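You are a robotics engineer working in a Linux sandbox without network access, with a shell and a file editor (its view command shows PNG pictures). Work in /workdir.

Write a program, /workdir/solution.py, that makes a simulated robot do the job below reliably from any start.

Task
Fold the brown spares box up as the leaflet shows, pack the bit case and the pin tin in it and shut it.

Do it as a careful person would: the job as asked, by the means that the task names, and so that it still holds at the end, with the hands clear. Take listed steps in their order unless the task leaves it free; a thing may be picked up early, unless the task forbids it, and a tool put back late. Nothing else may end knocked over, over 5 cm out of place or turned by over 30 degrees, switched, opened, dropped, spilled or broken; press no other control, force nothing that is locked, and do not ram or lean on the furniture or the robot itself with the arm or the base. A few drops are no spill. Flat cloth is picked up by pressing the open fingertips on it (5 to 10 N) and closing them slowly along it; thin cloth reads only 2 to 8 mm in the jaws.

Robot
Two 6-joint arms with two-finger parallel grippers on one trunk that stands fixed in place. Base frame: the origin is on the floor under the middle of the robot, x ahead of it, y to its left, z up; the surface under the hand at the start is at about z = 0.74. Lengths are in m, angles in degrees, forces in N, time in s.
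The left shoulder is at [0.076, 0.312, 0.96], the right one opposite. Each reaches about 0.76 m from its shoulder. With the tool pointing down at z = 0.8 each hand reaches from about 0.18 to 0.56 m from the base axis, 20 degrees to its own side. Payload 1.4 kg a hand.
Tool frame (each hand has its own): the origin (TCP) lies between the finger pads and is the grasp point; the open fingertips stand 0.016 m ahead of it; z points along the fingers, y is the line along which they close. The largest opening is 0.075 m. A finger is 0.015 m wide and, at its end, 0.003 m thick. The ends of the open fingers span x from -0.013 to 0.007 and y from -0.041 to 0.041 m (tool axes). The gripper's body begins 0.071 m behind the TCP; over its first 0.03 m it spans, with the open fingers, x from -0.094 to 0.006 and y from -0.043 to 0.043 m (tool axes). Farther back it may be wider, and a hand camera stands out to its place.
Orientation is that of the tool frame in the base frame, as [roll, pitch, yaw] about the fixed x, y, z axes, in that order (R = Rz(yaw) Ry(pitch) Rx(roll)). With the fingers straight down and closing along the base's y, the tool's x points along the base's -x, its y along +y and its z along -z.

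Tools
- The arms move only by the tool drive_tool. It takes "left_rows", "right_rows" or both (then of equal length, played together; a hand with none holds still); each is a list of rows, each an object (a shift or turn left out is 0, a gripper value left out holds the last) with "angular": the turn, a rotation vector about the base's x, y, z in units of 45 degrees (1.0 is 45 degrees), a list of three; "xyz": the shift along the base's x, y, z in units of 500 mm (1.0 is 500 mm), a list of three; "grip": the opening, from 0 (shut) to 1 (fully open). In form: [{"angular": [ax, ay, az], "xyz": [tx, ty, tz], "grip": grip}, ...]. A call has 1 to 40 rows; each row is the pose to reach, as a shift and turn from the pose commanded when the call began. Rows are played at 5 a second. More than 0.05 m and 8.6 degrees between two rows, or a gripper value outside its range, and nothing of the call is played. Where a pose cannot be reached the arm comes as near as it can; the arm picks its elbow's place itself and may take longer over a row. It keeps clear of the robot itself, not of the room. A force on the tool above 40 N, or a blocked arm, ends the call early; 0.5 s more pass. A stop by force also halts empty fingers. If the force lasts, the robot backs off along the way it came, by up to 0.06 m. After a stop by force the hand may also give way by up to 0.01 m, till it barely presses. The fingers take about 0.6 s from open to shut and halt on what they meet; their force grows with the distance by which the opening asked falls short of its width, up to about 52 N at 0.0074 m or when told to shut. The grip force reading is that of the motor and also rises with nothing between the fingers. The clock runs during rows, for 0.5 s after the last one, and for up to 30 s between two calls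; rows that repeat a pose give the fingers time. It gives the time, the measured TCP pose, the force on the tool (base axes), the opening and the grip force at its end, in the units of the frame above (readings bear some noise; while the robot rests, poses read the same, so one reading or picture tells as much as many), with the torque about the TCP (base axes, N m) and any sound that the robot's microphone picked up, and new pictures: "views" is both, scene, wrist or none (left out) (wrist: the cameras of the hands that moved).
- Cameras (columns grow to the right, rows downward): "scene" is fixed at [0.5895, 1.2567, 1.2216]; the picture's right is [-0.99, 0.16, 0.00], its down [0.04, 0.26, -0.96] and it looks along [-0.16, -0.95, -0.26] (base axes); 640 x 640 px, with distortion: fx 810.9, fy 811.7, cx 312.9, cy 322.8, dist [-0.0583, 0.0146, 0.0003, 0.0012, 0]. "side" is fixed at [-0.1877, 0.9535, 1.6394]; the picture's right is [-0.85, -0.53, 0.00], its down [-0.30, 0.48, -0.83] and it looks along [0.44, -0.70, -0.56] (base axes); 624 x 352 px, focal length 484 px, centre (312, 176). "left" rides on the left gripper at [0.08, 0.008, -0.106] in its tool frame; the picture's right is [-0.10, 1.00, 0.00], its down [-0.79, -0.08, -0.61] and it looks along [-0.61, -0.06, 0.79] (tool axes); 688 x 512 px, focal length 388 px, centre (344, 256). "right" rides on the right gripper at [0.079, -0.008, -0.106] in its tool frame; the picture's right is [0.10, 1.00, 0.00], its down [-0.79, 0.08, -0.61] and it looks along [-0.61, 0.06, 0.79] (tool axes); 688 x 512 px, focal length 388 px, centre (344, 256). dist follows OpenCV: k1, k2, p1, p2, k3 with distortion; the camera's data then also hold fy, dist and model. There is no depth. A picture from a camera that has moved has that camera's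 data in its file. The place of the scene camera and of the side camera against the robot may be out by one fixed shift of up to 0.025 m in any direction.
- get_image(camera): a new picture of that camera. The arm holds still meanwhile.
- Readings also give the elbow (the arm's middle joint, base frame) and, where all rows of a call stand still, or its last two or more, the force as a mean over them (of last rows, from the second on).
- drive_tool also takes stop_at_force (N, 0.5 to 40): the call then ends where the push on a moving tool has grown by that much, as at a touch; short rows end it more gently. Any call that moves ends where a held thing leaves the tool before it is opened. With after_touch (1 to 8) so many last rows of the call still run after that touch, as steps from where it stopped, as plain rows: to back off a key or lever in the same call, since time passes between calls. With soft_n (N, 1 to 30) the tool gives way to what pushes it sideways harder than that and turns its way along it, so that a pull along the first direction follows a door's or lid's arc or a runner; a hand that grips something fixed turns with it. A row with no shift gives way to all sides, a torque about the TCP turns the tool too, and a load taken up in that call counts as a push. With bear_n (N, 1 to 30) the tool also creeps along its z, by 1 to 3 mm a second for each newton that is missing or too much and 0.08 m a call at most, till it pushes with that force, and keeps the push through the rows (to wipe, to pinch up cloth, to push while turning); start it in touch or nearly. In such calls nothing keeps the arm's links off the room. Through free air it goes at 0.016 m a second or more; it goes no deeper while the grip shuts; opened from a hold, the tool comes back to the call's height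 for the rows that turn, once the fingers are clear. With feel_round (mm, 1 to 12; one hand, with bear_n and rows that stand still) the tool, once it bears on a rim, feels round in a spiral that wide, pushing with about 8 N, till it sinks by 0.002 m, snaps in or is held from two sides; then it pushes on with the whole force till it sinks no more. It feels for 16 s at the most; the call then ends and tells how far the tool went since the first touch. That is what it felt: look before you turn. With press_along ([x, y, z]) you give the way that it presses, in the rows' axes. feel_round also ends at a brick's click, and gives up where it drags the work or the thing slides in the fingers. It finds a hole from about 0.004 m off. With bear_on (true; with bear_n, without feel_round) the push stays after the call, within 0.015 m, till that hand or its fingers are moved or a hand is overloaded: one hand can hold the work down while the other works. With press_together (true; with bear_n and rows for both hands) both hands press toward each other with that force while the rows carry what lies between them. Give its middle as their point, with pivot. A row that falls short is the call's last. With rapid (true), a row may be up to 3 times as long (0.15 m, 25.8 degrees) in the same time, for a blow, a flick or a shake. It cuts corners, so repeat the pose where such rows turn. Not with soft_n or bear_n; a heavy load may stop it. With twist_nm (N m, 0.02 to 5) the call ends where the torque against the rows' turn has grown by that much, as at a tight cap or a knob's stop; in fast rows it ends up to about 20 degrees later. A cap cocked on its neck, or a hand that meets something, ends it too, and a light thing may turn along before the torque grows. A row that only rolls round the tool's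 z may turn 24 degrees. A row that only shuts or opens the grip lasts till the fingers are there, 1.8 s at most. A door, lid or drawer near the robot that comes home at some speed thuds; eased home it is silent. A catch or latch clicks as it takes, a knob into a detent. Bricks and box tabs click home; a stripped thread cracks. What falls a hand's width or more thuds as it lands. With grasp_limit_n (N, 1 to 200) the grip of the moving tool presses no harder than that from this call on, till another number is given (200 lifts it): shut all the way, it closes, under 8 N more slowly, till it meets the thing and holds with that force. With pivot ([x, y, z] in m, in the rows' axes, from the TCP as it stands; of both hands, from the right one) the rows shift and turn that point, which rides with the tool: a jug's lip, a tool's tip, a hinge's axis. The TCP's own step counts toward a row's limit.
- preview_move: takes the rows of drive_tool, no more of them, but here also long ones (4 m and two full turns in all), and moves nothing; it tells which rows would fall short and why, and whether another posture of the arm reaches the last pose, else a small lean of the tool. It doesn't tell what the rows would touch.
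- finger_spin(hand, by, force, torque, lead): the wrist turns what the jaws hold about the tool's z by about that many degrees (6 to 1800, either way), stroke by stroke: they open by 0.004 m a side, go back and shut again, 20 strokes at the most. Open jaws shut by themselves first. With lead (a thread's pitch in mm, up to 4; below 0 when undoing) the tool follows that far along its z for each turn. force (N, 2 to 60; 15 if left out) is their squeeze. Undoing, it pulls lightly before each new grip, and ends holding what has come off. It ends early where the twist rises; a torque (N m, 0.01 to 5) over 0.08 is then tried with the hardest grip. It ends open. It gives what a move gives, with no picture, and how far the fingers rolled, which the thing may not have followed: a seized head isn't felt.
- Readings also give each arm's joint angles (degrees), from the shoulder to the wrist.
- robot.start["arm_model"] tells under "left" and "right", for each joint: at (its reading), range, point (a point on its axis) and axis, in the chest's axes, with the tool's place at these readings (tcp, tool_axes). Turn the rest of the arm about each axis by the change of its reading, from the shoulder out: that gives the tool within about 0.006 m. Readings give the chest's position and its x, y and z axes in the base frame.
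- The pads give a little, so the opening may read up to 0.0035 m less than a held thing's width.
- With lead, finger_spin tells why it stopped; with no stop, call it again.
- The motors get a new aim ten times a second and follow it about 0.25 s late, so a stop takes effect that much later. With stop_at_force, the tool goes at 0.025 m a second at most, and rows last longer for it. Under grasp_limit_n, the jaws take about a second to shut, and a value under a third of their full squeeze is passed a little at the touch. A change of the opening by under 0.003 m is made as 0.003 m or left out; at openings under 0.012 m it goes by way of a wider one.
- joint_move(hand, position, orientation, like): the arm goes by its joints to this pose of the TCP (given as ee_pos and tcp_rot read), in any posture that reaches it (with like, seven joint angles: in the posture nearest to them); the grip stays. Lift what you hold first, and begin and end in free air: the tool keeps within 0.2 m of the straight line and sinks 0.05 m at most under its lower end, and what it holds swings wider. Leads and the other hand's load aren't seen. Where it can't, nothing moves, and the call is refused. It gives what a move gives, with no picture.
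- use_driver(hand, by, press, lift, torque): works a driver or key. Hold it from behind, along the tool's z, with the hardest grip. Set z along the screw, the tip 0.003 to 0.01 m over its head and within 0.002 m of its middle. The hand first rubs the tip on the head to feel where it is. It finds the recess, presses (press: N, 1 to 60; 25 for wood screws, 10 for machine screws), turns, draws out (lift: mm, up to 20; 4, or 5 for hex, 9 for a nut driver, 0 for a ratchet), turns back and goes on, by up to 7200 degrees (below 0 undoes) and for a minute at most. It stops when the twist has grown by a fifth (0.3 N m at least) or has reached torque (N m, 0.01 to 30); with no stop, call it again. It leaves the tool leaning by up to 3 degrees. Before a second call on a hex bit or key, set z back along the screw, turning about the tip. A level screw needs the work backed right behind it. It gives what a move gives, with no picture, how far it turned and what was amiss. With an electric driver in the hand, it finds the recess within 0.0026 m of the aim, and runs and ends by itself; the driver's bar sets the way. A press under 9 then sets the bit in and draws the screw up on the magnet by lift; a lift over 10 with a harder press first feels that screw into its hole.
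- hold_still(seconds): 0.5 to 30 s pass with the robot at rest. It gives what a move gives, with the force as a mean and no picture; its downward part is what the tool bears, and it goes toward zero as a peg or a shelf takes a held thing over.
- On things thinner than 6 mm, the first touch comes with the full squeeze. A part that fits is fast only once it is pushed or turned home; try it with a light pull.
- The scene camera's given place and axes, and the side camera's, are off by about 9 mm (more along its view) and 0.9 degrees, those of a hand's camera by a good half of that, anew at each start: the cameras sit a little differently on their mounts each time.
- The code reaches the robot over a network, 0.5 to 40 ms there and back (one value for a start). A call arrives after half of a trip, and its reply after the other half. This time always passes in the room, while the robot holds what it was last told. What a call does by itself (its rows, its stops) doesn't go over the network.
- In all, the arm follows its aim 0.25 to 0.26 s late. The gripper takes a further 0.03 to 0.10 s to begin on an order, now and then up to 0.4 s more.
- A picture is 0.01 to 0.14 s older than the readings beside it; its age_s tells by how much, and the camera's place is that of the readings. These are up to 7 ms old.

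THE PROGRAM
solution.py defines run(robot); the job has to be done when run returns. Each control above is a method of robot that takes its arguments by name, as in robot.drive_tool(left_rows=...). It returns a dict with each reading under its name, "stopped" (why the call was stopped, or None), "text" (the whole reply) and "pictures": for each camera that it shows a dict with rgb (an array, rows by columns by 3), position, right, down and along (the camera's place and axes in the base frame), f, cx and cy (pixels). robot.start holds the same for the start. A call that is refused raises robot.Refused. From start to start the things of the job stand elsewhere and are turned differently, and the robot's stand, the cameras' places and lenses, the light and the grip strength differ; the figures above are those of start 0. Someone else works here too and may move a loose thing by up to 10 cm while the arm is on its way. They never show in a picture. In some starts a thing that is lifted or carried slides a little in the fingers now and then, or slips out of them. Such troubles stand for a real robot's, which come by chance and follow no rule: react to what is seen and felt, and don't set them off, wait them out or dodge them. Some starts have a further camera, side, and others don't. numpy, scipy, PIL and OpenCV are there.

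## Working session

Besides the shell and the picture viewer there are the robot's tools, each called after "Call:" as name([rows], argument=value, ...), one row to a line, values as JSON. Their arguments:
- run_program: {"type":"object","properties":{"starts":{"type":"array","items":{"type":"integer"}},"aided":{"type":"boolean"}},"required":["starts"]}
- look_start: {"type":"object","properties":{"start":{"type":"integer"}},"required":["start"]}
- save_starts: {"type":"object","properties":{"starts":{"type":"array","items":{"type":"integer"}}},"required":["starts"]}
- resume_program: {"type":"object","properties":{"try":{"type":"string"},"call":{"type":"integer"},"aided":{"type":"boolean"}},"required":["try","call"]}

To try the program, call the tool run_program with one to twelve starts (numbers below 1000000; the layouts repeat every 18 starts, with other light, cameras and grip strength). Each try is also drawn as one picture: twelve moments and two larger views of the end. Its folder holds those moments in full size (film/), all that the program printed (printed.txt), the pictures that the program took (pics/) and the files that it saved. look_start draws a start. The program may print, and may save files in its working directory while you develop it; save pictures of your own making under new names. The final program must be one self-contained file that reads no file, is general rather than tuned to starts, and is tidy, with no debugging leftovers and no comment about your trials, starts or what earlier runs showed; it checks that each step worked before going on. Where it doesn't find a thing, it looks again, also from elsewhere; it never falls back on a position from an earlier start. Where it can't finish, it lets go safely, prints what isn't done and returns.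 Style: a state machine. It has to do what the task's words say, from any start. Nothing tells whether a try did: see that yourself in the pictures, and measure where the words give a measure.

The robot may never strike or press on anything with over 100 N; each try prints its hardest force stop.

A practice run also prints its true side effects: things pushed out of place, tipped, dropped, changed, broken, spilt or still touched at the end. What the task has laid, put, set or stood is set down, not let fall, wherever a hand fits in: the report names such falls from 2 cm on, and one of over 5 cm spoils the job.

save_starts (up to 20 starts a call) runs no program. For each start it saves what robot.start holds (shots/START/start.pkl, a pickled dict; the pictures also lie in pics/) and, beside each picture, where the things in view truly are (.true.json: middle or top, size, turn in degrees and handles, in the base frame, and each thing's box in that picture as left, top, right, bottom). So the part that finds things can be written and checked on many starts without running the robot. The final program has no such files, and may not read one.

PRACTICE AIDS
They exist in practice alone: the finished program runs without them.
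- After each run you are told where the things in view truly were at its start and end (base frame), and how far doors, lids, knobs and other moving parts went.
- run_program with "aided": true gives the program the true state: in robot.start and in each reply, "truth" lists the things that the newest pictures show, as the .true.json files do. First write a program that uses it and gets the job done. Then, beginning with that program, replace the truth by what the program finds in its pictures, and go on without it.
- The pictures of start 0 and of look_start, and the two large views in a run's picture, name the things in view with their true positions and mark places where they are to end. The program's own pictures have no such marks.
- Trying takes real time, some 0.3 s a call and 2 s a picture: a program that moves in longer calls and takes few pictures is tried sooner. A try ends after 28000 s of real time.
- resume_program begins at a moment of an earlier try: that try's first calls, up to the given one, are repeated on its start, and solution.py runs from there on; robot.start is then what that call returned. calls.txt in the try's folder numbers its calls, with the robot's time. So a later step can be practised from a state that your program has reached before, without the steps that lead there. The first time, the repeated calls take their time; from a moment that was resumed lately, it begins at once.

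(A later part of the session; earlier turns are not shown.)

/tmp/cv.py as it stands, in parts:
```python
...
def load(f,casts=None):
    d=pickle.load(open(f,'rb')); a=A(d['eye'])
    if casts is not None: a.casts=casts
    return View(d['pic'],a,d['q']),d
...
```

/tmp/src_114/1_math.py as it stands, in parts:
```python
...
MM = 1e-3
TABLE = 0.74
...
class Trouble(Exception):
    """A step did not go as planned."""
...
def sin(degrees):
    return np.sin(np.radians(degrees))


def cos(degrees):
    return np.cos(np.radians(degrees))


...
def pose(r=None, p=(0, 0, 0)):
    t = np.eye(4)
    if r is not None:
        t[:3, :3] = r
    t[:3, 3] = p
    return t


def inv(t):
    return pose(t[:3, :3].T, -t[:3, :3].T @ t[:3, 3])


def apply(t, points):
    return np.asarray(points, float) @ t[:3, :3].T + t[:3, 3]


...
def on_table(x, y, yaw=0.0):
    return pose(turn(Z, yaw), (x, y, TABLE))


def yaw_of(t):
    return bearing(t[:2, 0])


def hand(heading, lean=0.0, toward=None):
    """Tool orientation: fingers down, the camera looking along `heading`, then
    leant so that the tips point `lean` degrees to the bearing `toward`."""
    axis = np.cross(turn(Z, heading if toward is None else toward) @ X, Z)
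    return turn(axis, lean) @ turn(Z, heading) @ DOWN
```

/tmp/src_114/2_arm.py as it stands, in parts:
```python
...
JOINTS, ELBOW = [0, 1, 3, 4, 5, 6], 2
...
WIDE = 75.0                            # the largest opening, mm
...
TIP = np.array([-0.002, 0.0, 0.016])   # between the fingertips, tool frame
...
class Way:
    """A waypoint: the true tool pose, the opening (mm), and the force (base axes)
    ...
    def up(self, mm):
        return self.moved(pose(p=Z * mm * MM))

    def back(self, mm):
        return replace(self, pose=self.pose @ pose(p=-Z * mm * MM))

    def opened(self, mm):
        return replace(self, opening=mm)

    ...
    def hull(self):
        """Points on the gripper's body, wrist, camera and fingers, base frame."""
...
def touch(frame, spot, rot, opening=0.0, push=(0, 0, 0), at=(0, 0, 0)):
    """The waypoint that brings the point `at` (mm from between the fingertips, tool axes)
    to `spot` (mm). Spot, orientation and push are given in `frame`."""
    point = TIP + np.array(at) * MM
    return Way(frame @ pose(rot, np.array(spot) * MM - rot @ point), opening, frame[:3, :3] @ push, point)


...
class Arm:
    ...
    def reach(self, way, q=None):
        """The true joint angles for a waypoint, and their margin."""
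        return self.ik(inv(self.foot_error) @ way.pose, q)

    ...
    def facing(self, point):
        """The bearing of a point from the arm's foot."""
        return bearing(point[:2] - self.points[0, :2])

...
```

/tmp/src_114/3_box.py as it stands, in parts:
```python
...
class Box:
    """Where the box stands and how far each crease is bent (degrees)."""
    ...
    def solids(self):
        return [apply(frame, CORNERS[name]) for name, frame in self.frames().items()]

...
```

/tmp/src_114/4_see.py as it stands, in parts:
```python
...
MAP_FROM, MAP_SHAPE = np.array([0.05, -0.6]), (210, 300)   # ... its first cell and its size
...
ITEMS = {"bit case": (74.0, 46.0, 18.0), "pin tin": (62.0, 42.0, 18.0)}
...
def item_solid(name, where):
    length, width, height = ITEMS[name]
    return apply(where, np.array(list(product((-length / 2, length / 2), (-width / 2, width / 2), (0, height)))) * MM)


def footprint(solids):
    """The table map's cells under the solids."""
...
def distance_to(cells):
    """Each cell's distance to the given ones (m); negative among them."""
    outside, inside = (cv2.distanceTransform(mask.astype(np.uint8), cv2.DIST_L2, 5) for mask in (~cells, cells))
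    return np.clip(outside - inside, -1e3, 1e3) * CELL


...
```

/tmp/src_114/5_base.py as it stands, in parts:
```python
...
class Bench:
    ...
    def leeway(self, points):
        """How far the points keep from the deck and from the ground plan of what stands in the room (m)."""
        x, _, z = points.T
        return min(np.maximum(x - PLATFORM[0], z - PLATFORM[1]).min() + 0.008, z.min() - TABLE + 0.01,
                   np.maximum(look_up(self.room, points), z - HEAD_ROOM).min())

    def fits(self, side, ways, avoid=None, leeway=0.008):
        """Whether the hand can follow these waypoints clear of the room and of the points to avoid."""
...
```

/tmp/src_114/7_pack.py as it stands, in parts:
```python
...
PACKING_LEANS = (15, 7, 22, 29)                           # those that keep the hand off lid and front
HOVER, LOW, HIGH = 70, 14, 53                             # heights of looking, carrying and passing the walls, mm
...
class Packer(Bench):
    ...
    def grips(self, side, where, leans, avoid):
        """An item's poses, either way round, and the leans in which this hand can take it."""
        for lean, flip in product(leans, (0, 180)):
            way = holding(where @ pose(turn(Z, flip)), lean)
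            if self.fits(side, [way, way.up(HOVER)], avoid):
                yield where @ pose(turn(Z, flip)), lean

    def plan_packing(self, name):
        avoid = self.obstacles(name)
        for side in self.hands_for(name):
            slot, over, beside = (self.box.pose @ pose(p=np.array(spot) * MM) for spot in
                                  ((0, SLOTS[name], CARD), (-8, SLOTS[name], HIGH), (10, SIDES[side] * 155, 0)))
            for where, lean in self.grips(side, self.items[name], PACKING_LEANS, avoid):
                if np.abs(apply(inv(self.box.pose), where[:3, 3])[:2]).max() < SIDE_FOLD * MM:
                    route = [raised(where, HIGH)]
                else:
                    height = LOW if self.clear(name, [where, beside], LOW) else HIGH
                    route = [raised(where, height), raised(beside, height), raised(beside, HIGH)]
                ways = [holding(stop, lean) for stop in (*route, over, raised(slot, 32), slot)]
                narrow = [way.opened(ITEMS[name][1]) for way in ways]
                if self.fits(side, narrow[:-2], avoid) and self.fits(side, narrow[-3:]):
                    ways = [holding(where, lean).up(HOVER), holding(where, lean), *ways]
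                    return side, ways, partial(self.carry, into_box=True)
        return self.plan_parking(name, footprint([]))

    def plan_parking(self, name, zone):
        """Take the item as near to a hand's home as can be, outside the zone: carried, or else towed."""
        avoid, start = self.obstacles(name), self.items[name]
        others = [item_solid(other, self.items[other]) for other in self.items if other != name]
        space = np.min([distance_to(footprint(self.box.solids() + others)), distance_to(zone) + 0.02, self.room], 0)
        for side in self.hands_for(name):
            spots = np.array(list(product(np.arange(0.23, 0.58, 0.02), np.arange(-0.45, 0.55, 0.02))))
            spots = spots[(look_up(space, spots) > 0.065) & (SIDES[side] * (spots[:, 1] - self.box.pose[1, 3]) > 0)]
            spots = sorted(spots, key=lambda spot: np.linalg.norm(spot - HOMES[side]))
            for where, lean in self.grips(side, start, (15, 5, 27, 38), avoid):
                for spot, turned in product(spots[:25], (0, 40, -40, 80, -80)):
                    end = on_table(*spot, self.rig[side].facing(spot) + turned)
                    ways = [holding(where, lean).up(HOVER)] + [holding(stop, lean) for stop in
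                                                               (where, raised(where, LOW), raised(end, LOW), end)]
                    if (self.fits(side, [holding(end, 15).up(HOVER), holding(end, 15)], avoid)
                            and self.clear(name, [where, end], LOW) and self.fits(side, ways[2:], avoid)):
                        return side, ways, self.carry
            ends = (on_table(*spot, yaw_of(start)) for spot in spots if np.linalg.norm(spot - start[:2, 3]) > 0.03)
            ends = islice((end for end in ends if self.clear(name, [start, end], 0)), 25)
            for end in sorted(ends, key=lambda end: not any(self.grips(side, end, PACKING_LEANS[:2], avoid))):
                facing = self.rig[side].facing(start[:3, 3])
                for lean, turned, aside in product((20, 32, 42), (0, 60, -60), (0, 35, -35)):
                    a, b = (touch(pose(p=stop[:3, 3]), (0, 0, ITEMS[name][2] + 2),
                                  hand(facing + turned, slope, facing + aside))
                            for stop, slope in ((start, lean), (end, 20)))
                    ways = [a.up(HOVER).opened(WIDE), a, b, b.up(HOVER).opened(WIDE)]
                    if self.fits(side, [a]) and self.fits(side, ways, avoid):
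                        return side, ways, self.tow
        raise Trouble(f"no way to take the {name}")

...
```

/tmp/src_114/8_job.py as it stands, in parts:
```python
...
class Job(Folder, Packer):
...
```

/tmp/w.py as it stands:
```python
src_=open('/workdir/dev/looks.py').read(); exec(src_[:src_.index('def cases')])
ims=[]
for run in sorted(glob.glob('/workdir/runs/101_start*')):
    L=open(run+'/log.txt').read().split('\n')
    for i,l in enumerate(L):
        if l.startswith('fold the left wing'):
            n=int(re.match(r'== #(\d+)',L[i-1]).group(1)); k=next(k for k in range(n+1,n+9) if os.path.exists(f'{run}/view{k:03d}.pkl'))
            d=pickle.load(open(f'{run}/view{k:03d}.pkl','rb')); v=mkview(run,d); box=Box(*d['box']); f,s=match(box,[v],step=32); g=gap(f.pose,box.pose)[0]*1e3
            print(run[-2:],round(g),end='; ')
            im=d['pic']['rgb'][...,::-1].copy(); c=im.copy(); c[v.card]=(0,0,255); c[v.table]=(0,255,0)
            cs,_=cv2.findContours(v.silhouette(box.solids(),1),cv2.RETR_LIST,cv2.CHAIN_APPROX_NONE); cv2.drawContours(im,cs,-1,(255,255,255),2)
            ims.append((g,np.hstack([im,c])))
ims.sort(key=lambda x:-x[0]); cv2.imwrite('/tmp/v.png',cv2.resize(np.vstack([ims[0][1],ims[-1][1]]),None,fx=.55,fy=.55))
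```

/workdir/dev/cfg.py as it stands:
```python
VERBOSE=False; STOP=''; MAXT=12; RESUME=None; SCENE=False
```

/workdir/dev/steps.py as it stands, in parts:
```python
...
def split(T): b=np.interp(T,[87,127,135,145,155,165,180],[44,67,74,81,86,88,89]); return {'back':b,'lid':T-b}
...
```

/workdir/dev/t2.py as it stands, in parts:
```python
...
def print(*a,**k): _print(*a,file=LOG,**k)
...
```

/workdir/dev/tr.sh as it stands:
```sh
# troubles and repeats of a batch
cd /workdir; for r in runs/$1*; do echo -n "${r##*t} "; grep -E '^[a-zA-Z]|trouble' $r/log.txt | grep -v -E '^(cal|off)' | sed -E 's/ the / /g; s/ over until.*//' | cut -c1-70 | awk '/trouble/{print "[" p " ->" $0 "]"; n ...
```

```bash
cd /workdir; sh dev/tr.sh 114; grep leant runs/114*/log.txt | cut -c1-200; grep -h leant runs/114*/printed.txt | head
```

```text
130 [pack bit case -> no way to take bit case] [pack bit case -> no way to take bit case] [pack bit case -> no way to take bit case] [pack bit case -> no way to take bit case] [pack bit case -> no way to take bit case] [pack bit case -> no way to take bit case] [pack bit case -> no way to take bit case] [pack bit case -> no way to take bit case] 
131 
132 
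134 
135 [lift left side -> stopped in row 2 (left hand): force on tool passed its limi] [again lift left side] [lift left side -> stopped in row 2 (left hand): force on tool passed its limi] [again lift left side] [lift left side -> stopped in row 2 (left hand): force on tool passed its limi] [again lift left side] [fold left side up -> stopped in row 3 (left hand): force on tool passed its limi] [put box in place -> left hand fell short] 
136 
137 
138 
139 [lift left side -> stopped in row 2 (left hand): force on tool passed its limi] [again lift left side] 
151 
156 
169 [move pin tin out of way -> pin tin is not in jaws] [lift left side -> stopped in row 4 (left hand): force on tool passed its limi] [again lift left side] 
```

```bash
cd /workdir; grep -n -E '^==|^[a-z]|trouble' runs/114_start130/log.txt | cut -c1-170 | sed -n '1,14p;34,48p'
```

```text
1:== #0 t=0 real=0
2:find the blank
3:cal rms 1.27 mean 0.97 16 [-4.6  0.   1.4] [ 0.1 -0.1 -0.3  0.9  0.3  0. ] [ 2.5 -0.  -0.3] [0.8 2.9 5.4] [ 0.3 -0.3  0.1 -1.4  0.5 -3.9] [-2.5 -0.1  2.6]
6:off [-1.3 -2.5] 0.0
7:== #53 t=67 real=90 bc [ 619.2 -219.7] err[-0.1 -2.8] 0 pt [527. 249.] err[-0.7  0.1] -0
8:move the bit case out of the way
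15:== #67 t=92 real=115 bc [ 701.7 -253.8] err[ 6.  -0.2] 0 pt [524.8 251.5] err[-4.   0.6] -1
16:move the pin tin out of the way
19:== #80 t=114 real=144 bc [ 701.7 -253.8] err[ 6.  -0.2] 0 pt [352.3 394.6] err[1.4 4.9] -0
20:put the box in place
24:== #89 t=134 real=175 bc [ 701.7 -253.8] err[ 6.  -0.2] 0 pt [347.4 397. ] err[-2.6  8.8] 0
25:put the box in place
32:== #101 t=153 real=202 bc [ 701.7 -253.8] err[ 6.  -0.2] 0 pt [347.3 397.4] err[-2.5  9.1] -1
33:lift the left side
139:crease the lid
149:== #271 t=535 real=758 bc [ 701.7 -253.8] err[ 6.  -0.2] 0 pt [351.7 396.6] err[1.4 7. ] -2
150:fold the left wing in
159:== #289 t=584 real=868 bc [ 701.7 -253.8] err[ 6.  -0.2] 0 pt [350.2 398.6] err[0.6 9.4] -0
160:fold the right wing in
167:== #307 t=632 real=967 bc [ 701.7 -253.8] err[ 6.  -0.2] 0 pt [349.4 397.5] err[-0.5  8.6] -0
168:fold the flap in
176:== #324 t=668 real=1032 bc [ 701.7 -253.8] err[ 6.  -0.2] 0 pt [349.4 397.4] err[-0.5  8.5] -1
177:pack the bit case
178:  trouble: no way to take the bit case
181:== #333 t=682 real=1056 bc [ 701.7 -253.8] err[ 6.  -0.2] 0 pt [348.5 397.5] err[-1.3  8.9] 0
182:pack the bit case
183:  trouble: no way to take the bit case
186:== #342 t=696 real=1082 bc [ 701.7 -253.8] err[ 6.  -0.2] 0 pt [348.5 398.4] err[-1.1  9.7] 1
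187:pack the bit case
```

```bash
cd /workdir && sed -n '1,75p' runs/114_start135/log.txt | cut -c1-190 | grep -v refine
```

```text
== #0 t=0 real=0
find the blank
cal rms 0.70 mean 0.55 14 [ 7.4  4.8 -7.8] [ 0.3 -0.1 -0.2 -2.4 -0.5 -0.7] [-3.1 -1.5  4.4] [-3.3 -2.6  3.4] [-0.1 -0.2  0.   0.4  1.  -2.3] [3.  1.7 1. ]
  #53 t=70 saw [482.7 -36.8] 13.5 box[-1 4 1]  
off [ 1.7 -3.8] -0.5
== #53 t=70 real=93 bc [ 405.5 -237.2] err[-0.4  0.9] 0 pt [523.6 169. ] err[ 1.9 -2.6] 1
move the pin tin out of the way
  #66 t=93 saw [480.3 -36.1] 13.9 box[2 -1 -0]  
== #66 t=93 real=119 bc [ 405.5 -237.2] err[-0.4  0.9] 0 pt [351.7 392.3] err[-0.8 -1.7] 0
put the box in place
  #70 l [-34.9 259.9   5.7] F[ 2 -4 13] w0.0/38 r [-91.2  36.5   5.5] F[ 6 -6 11] w0.0/39  box[-57 129 -13]
  #71 l [-35.4 261.4   5.8] F[ 2 -4 15] w0.0/38 r [-94.5  38.7   5.1] F[ 4 -5 11] w0.0/38  box[-59 131 -13]
  #72 l [-35.8 261.5   5.8] F[ 3 -2 14] w0.0/39 r [-94.9  39.3   5. ] F[ 3 -6 11] w0.0/38  box[-59 131 -14]
  #73 l [-36. 260.   6.] F[ 3 -2 14] w0.0/38 r [-94.9  39.1   5.1] F[ 3 -6 12] w0.0/38  box[-59 131 -14]
  #78 t=115 saw [389.8  77. ] -0.2 box[2 -0 -0]  
== #78 t=115 real=154 bc [ 405.5 -237.2] err[-0.4  0.9] 0 pt [346.7 399.7] err[  1.8 -10.3] -0
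put the box in place
  #82 l [ -9.2 124.8   5.5] F[ 3 -5 14] w0.0/38 r [  -8.2 -103.5    5.1] F[ 3 -5 13] w0.0/38  box[-2 7 -0]
  #87 t=132 saw [385.6  86.4] -0.1 box[2 -2 -0]  
== #87 t=132 real=179 bc [ 405.5 -237.2] err[-0.4  0.9] 0 pt [346.7 400.6] err[  1.6 -11.1] 0
lift the left side
  #91 l [-0.8 67.6  2.9] F[-1 -3 24] w74.6/0  box[2 -2 -0]
  #92 >> stopped in row 2 (left hand): the force on the tool passed its limit at 40 N (the readings are from after the stop); the commanded pose is now the measured one []
  #92 l [-4.1 64.5  6.5] F[0 0 0] w71.7/0  box[2 -0 -0]
  trouble: stopped in row 2 (left hand): the force on the tool passed its limit at 40 N (the readings are from after the stop); the commanded pose is now the measured one
  #101 t=153 saw [386.1  87.5] -0.2 box[2 -1 -0] ls=0/0 
== #101 t=153 real=204 bc [ 405.5 -237.2] err[-0.4  0.9] 0 pt [346.6 399.4] err[  2.1 -10. ] 1
lift the left side
  #105 l [-0.8 68.   3.1] F[ 0 -3 25] w74.2/0  box[2 -1 -0]
  #106 >> stopped in row 2 (left hand): the force on the tool passed its limit at 40 N (the readings are from after the stop); the commanded pose is now the measured one []
  #106 l [-4.9 64.6  6.7] F[1 0 0] w71.0/0  box[2 -0 -0]
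  trouble: stopped in row 2 (left hand): the force on the tool passed its limit at 40 N (the readings are from after the stop); the commanded pose is now the measured one
  #115 t=174 saw [386.   88.5] -0.3 box[2 -1 -0] ls=1/0 
== #115 t=174 real=225 bc [ 405.5 -237.2] err[-0.4  0.9] 0 pt [347.3 399.5] err[  1.4 -10. ] 0
lift the left side
  #119 l [ 0.7 67.2  2.8] F[ 0 -3 26] w74.6/0  box[2 -1 -0]
  #120 >> stopped in row 2 (left hand): the force on the tool passed its limit at 40 N (the readings are from after the stop); the commanded pose is now the measured one []
  #120 l [-2.7 64.1  6.4] F[ 0 -1  0] w71.4/0  box[1 -0 -0]
  trouble: stopped in row 2 (left hand): the force on the tool passed its limit at 40 N (the readings are from after the stop); the commanded pose is now the measured one
  #129 t=195 saw [385.8  89.9] -0.4 box[1 -2 -0] ls=1/0 
== #129 t=195 real=251 bc [ 405.5 -237.2] err[-0.4  0.9] 0 pt [347.  399.1] err[ 1.7 -9.6] 1
lift the left side
  #133 l [-0.  68.   2.9] F[-1 -4 25] w74.2/0  box[1 -2 -0]
  #134 l [-0.9 68.5  3.1] F[-1  1 22] w65.6/13 ls=2 box[1 2 -0]
  #135 l [-1.6 68.4  3.5] F[ 0  2 23] w58.6/9 ls=39 box[1 2 -0]
  #136 ls=15 box[1 2 -0]
  #139 t=216 saw [385.4  93.3] -0.3 box[1 -1 -0] ls=15/15 
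== #139 t=216 real=282 bc [ 405.5 -237.2] err[-0.4  0.9] 0 pt [346.9 398.6] err[ 2.  -9.2] 1
fold the left side up
  #143 r [-3.4  5.   2.2] F[ 0  0 20] w0.0/38  box[1 -1 -0]
  #144 >> stopped in row 3 (left hand): the force on the tool passed its limit at 40 N (the readings are from after the stop); the commanded pose is now the measured one []
  trouble: stopped in row 3 (left hand): the force on the tool passed its limit at 40 N (the readings are from after the stop); the commanded pose is now the measured one
  #146 ls=22 box[2 -7 -0]
  #147 ls=17 box[2 -7 -0]
  #153 t=237 saw [388.6  83.5] -0.4 box[1 1 -0] ls=18/17 
== #153 t=237 real=307 bc [ 405.5 -237.2] err[-0.4  0.9] 0 pt [350.6 398.3] err[-1.5 -7.9] 2
put the box in place
  #157 >> None ["left hand out of reach, approached as far as the arm can: row 9 (row 9: the arm would meet the robot's body; short by 0.013 m and 3.0 degrees)"]
  trouble: the left hand fell short
  #166 t=256 saw [386.7  81.9] 0.6 box[2 -2 -0]  
== #166 t=256 real=332 bc [ 405.5 -237.2] err[-0.4  0.9] 0 pt [346.3 401.1] err[  1.9 -11.7] 1
put the box in place
  #170 l [46.4 81.8  5.2] F[ 2 -6 13] w0.0/38 r [  -5.4 -109.5    5. ] F[ 3 -6 13] w0.0/38  box[2 -1 -0]
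  #175 t=274 saw [386.2  83.2] 0.6 box[1 -2 -0]  
```

```bash
cd /workdir && cat > dev/st.py <<'E'
# a Job in a saved state, without a robot
import sys,glob,pickle,time
exec(''.join(open(f).read() for f in sorted(glob.glob('/workdir/src/[1-9]_*.py'))))
np.set_printoptions(linewidth=200,suppress=True,precision=3)
class R: pass
def job_at(f):
    r=R(); r.start=pickle.load(open('/workdir/shots/1/start.pkl','rb')); J=Job(r)
    S=pickle.load(open(f,'rb')); J.__dict__.update(S['d']); J.rig.clicks=S['clicks']; J.box=Box(**S['box'])
    for h,a in S['arms'].items(): J.rig[h].__dict__.update(a); J.rig[h].way=Way(**a['way'])
    return J
def room_picture(J,f='/tmp/v.png'):
    im=np.zeros(MAP_SHAPE+(3,),np.uint8); im[J.room>0]=(90,160,90); im[footprint(J.box.solids())]=(60,120,180)
    for n,w in J.items.items(): im[footprint([item_solid(n,w)])]=(255,80,0) if n[0]=='b' else (0,220,255)
    cv2.imwrite(f,cv2.resize(im[::-1,::-1],None,fx=2,fy=2,interpolation=cv2.INTER_NEAREST))
E
cat > /tmp/a.py <<'E'
exec(open('/workdir/dev/st.py').read())
J=job_at('/workdir/runs/114_start130/state324.pkl'); room_picture(J)
w=J.items['bit case']; A=J.rig['right']; f=A.facing(w[:3,3]); print(w[:3,3],yaw_of(w),f,A.points[0])
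for lean in (20,32,42,50,58,66):
    a=touch(pose(p=w[:3,3]),(0,0,20),hand(f,lean,f)); o=[]
    for x in (a,a.up(HOVER).opened(WIDE)):
        q,m=A.reach(x); o+=['m%.0f elbow%.0f lee%.0f'%(m,np.degrees(q[ELBOW]),J.leeway(x.hull())*1e3)]
    print(lean,o)
E
python3 /tmp/a.py; sed -n 8,14p runs/114_start130/log.txt | cut -c1-200
```

```text
[ 0.702 -0.254  0.74 ] 6.504497051239014 4.113929354553362 [ 0.06  -0.3    0.919]
20 ['m-90 elbow-11 lee9', 'm-90 elbow33 lee6']
32 ['m-90 elbow11 lee15', 'm-90 elbow-8 lee-1']
42 ['m48 elbow53 lee11', 'm46 elbow48 lee-8']
50 ['m54 elbow69 lee11', 'm61 elbow67 lee-8']
58 ['m55 elbow80 lee4', 'm65 elbow80 lee-9']
66 ['m54 elbow87 lee-15', 'm62 elbow89 lee-9']
move the bit case out of the way
  #58 r [-173.7 -201.6    4. ] F[3 0 1] w0.0/39  box[0 0 0]
  #59 r [-172.1 -202.     3.9] F[1 0 2] w0.0/39  box[0 0 0]
  #60 r [-160.7 -203.2    6.2] F[0 2 0] w0.0/40  box[0 0 0]
  #61 r [-142.7 -203.9   11.1] F[-1  0  0] w0.0/39  box[0 0 0]
   refine 507 0.92
  #67 t=92 saw [462.2 -75.6] 5.0 box[2 0 0]  
```

View /tmp/v.png

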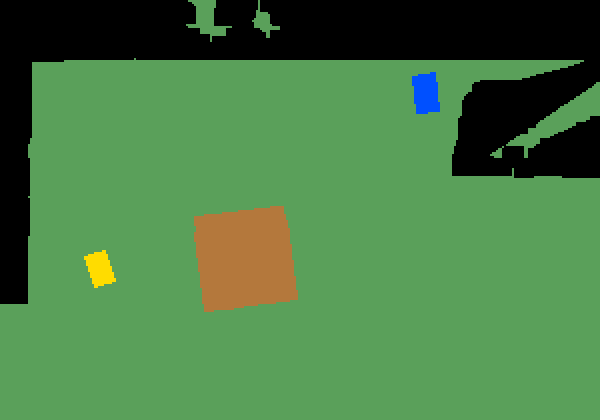

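```bash
cd /workdir && cat > dev/plans.py <<'E'
# does the planner get displaced items into the box?
exec(open('/workdir/dev/st.py').read())
from multiprocessing import Pool
EAS=pickle.load(open('/workdir/dev/easels.pkl','rb'))
def states(run):
    L=open(run+'/log.txt').read().split('\n'); o=[]
    for a,b in zip(L,L[1:]):
        if a.startswith('== #') and not a.startswith('== #0'): o.append((int(a.split()[1][1:]),b))
    return o
runs={}
for r in sorted(glob.glob('/workdir/runs/11[24]_*')):
    if glob.glob(r+'/state*') and any(n.startswith('pack') for _,n in states(r)): runs[int(r.split('start')[1])%18]=r
def chain(J,name,first=None):
    o=[]
    for i in range(5):
        try: side,ways,skill=first() if first and not i else J.plan_packing(name)
        except Trouble: return o+['FAIL']
        if isinstance(skill,partial): return o+['pack']
        if skill==J.tow: J.items[name]=pose(p=apply(ways[2].pose,TIP)-apply(ways[1].pose,TIP))@J.items[name]; o.append('tow')
        else: J.items[name]=ways[-1].pose@inv(ways[1].pose)@J.items[name]; o.append('carry')
        J.items[name][2,3]=TABLE
    return o+['LOOP']
def one(k):
    r=runs[k]; st=states(r); J0=job_at(f'{r}/state{st[0][0]}.pkl'); n=[s for s,x in st if x.startswith('pack')][0]
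    J=job_at(f'{r}/state{n}.pkl'); base=dict(J.items); rng=np.random.default_rng(k); out=[]; c=Counter(); tm=0
    for name in ITEMS:
        for i in range(int(sys.argv[1])):
            src=(J0.items if i%3 else base)[name]; a=rng.uniform(0,360); d=rng.uniform(.06,.1)
            w=on_table(src[0,3]+d*cos(a),src[1,3]+d*sin(a),yaw_of(src)+rng.uniform(-20,20))
            fp=footprint([item_solid(name,w)]); others=footprint(J.box.solids()+[item_solid(m,base[m]) for m in base if m!=name])
            if J.room[fp].min()<0.005 or distance_to(others)[fp].min()<0.01 or w[0,3]<0.2: continue
            J.items=dict(base); J.items[name]=w; t=time.time(); res=chain(J,name); tm=max(tm,time.time()-t); c[' '.join(res)]+=1
            if res[-1]!='pack': out.append(f'{name[0]}({w[0,3]:.3f},{w[1,3]:.3f},{yaw_of(w):.0f}) {"/".join(res)} room{J.room[fp].min()*1e3:.0f} box{distance_to(others)[fp].min()*1e3:.0f}')
    return f'{k} {dict(c)} t{tm:.0f}\n'+''.join('    '+x+'\n' for x in out)
if __name__=='__main__':
    with Pool(2) as p:
        for l in p.imap(one,[int(a) for a in sys.argv[2:]] or sorted(runs)): print(l,end='',flush=True)
E
export OMP_NUM_THREADS=1; time python3 dev/plans.py 15
```

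```text
0 {'tow pack': 12, 'carry pack': 4, 'pack': 2, 'FAIL': 2} t10
    p(0.529,0.081,4) FAIL room151 box30
    p(0.568,0.121,31) FAIL room108 box69
1 {'pack': 13, 'tow pack': 6, 'FAIL': 2} t9
    p(0.544,0.115,21) FAIL room96 box36
    p(0.566,0.143,38) FAIL room76 box64
2 {'pack': 16, 'tow pack': 2} t0
3 {'pack': 24, 'tow pack': 5, 'carry pack': 1} t1
4 {'carry pack': 6, 'pack': 13, 'tow pack': 4} t0
5 {'pack': 9, 'carry pack': 4, 'tow pack': 11, 'FAIL': 1} t12
    p(0.538,0.157,71) FAIL room104 box35
6 {'pack': 11, 'tow pack': 4, 'FAIL': 1, 'carry pack': 2} t3
    b(0.603,-0.159,145) FAIL room12 box186
7 {'tow pack': 2, 'pack': 18, 'carry pack': 3} t1
8 {'pack': 18, 'tow pack': 2} t0
9 {'pack': 16, 'carry pack': 3, 'tow pack': 4} t5
10 {'pack': 15, 'tow pack': 3} t1
11 {'tow pack': 13, 'pack': 6, 'FAIL': 2, 'carry pack': 2} t5
    p(0.738,0.157,111) FAIL room12 box248
    p(0.737,0.158,100) FAIL room20 box252
12 {'pack': 23} t0
13 {'pack': 19, 'tow pack': 8, 'FAIL': 2, 'carry pack': 1} t1
    b(0.231,-0.304,133) FAIL room178 box281
    b(0.234,-0.274,130) FAIL room180 box252
14 {'tow pack': 1, 'FAIL': 1, 'pack': 12} t4
    b(0.532,-0.178,9) FAIL room20 box190
15 {'tow pack': 8, 'FAIL': 1, 'pack': 13} t3
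    b(0.449,-0.152,70) FAIL room16 box130
16 {'tow pack': 9, 'carry pack': 8, 'pack': 4, 'FAIL': 1} t8
    p(0.518,0.136,152) FAIL room168 box20
17 {'pack': 16, 'carry pack': 1, 'tow pack': 4} t1
real	1m35.221s
user	2m57.572s
sys	0m0.175s
```

```bash
cd /workdir && python3 - <<'E'
s=open('src/7_pack.py').read()
a=s.index("            for end in sorted(ends, key=lambda end: not any(self.grips(")
b=s.index('        raise Trouble(f"no way to take the {name}")')
s=s[:a]+'''            ends = sorted(ends, key=lambda end: not any(self.grips(side, end, PACKING_LEANS[:2], avoid)))
            if ways := next(self.towpaths(name, side, ends, avoid), None):
                return side, ways, self.tow
'''+s[b:]
s=s.replace('''    def plan_packing(self, name):
''','''    def towpaths(self, name, side, ends, avoid):
        """The waypoints on which a fingertip on the item's top can tow it to one of the ends."""
        start = self.items[name]
        facing = self.rig[side].facing(start[:3, 3])

        def on_top(where, along, lean, turned, aside):
            return touch(pose(p=apply(where, X * along * MM)), (0, 0, ITEMS[name][2] + 2),
                         hand(facing + turned, lean, facing + aside))

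        def coming(along, lean, *turns):
            return [on_top(start, along, 0.65 * lean, *turns).back(90).opened(WIDE), on_top(start, along, lean, *turns)]

        postures = product((0, 17, -17), (20, 32, 42, 52, 8, 62), (0, 60, -60, 100, -100), (0, 35, -35, 70, -70))
        postures = islice((posture for posture in postures if self.fits(side, coming(*posture)[::-1], avoid)), 16)
        for end, (along, lean, *turns) in product(ends, postures):
            there = on_top(end, along, 20, *turns)
            ways = [*coming(along, lean, *turns), there, there.up(HOVER).opened(WIDE)]
            if self.fits(side, ways[:0:-1], avoid):
                yield ways

    def plan_packing(self, name):
''')
open('src/7_pack.py','w').write(s)
E
sed -i 's/src=(J0.items if i%3 else base)\[name\]/src=(J0.items if i%3 and name[0]=="b" or k==11 else base)[name]/' dev/plans.py
export OMP_NUM_THREADS=1; time python3 dev/plans.py 24
cat > /tmp/a.py <<'E'
exec(open('/workdir/dev/st.py').read())
J=job_at('/workdir/runs/114_start130/state324.pkl'); t=time.time()
side,ways,sk=J.plan_packing('bit case'); print(side,sk,time.time()-t)
for w in ways: print(w.pose[:3,3],w.pose[:3,2],J.leeway(w.hull()),J.rig[side].reach(w)[1])
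E
python3 /tmp/a.py
```

```text
0 {'tow pack': 20, 'carry pack': 2, 'pack': 12} t1
1 {'pack': 29, 'tow pack': 11, 'carry pack': 1} t1
2 {'pack': 36, 'tow pack': 9} t1
3 {'pack': 32, 'tow pack': 15, 'carry pack': 1} t1
4 {'carry pack': 4, 'pack': 21, 'tow pack': 16} t1
5 {'pack': 23, 'carry pack': 3, 'tow pack': 19} t1
6 {'pack': 22, 'tow pack': 11} t1
7 {'tow pack': 13, 'pack': 22, 'carry pack': 1} t1
8 {'pack': 29, 'tow pack': 9, 'carry pack': 4} t1
9 {'pack': 33, 'carry pack': 2, 'tow pack': 9} t1
10 {'pack': 24, 'tow pack': 8, 'carry pack': 2} t1
11 {'tow pack': 29, 'pack': 3, 'carry pack': 6} t11
12 {'pack': 34, 'tow pack': 5, 'carry pack': 1} t1
13 {'pack': 30, 'tow pack': 16, 'carry pack': 2} t1
14 {'tow pack': 7, 'pack': 25, 'carry pack': 2} t1
15 {'tow pack': 18, 'pack': 22, 'carry pack': 2} t1
16 {'tow pack': 24, 'carry pack': 3, 'pack': 12} t1
17 {'pack': 34, 'carry pack': 3, 'tow pack': 7} t1
right <bound method Packer.tow of <__main__.Job object at 0x7f2b91997cb0>> 1.373872995376587
[ 0.66  -0.231  0.855] [ 0.394 -0.235 -0.889] 0.01813090406358242 3.618893631291386
[ 0.693 -0.25   0.773] [ 0.574 -0.343 -0.743] 0.012832234613597393 24.872427069045855
[ 0.346 -0.109  0.776] [ 0.294 -0.176 -0.94 ] 0.02782339713616832 59.5285607966424
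[ 0.346 -0.109  0.846] [ 0.294 -0.176 -0.94 ] 0.07076827715155842 47.006946386000415
real	2m21.520s
user	4m22.123s
sys	0m0.189s
```

```bash
cd /workdir; ls src dev; wc -l src/*.py; awk 'length>120 {print FILENAME": "FNR}' src/*.py; cat dev/go.sh; cat dev/mk.sh
```

```text
dev:
6_fold_forks.py
6_fold_twist.py
__pycache__
a.py
b.sh
cal2.py
cal3.py
cal4.py
cal5.py
calfit.py
cfg.py
collect.py
d.py
dry.py
dry2.py
e.py
easels.pkl
flat.py
go.sh
it.py
kin.py
lg.sh
lib0.py
looks.py
marg.py
mk.sh
mont.py
moved.py
o.py
off.py
ov.py
p1_math.py
p2_arm.py
p3_box.py
plans.py
prev.py
single.py
split.py
st.py
steps.py
t1.py
t2.py
top.py
tr.sh
w.py
x.py
x_rig.py
z.py

src:
1_math.py
2_arm.py
3_box.py
4_see.py
5_base.py
6_fold.py
7_pack.py
8_job.py
  141 src/1_math.py
  273 src/2_arm.py
  120 src/3_box.py
  222 src/4_see.py
  283 src/5_base.py
  525 src/6_fold.py
  190 src/7_pack.py
  128 src/8_job.py
 1882 total
# usage: go.sh STOP MAXT [run state-call]
cd /workdir; R=None; [ -n "$3" ] && R="'$(ls -d /workdir/runs/$3*|tail -1)/state$4.pkl'"
echo "VERBOSE=${V:-True}; STOP='$1'; MAXT=$2; RESUME=$R; SCENE=${SCENE:-False}" > dev/cfg.py; sh dev/mk.sh dev/w.py dev/cfg.py dev/t2.py $X
cd /workdir; cat src/[1-9]_*.py "$@" > solution.py
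```

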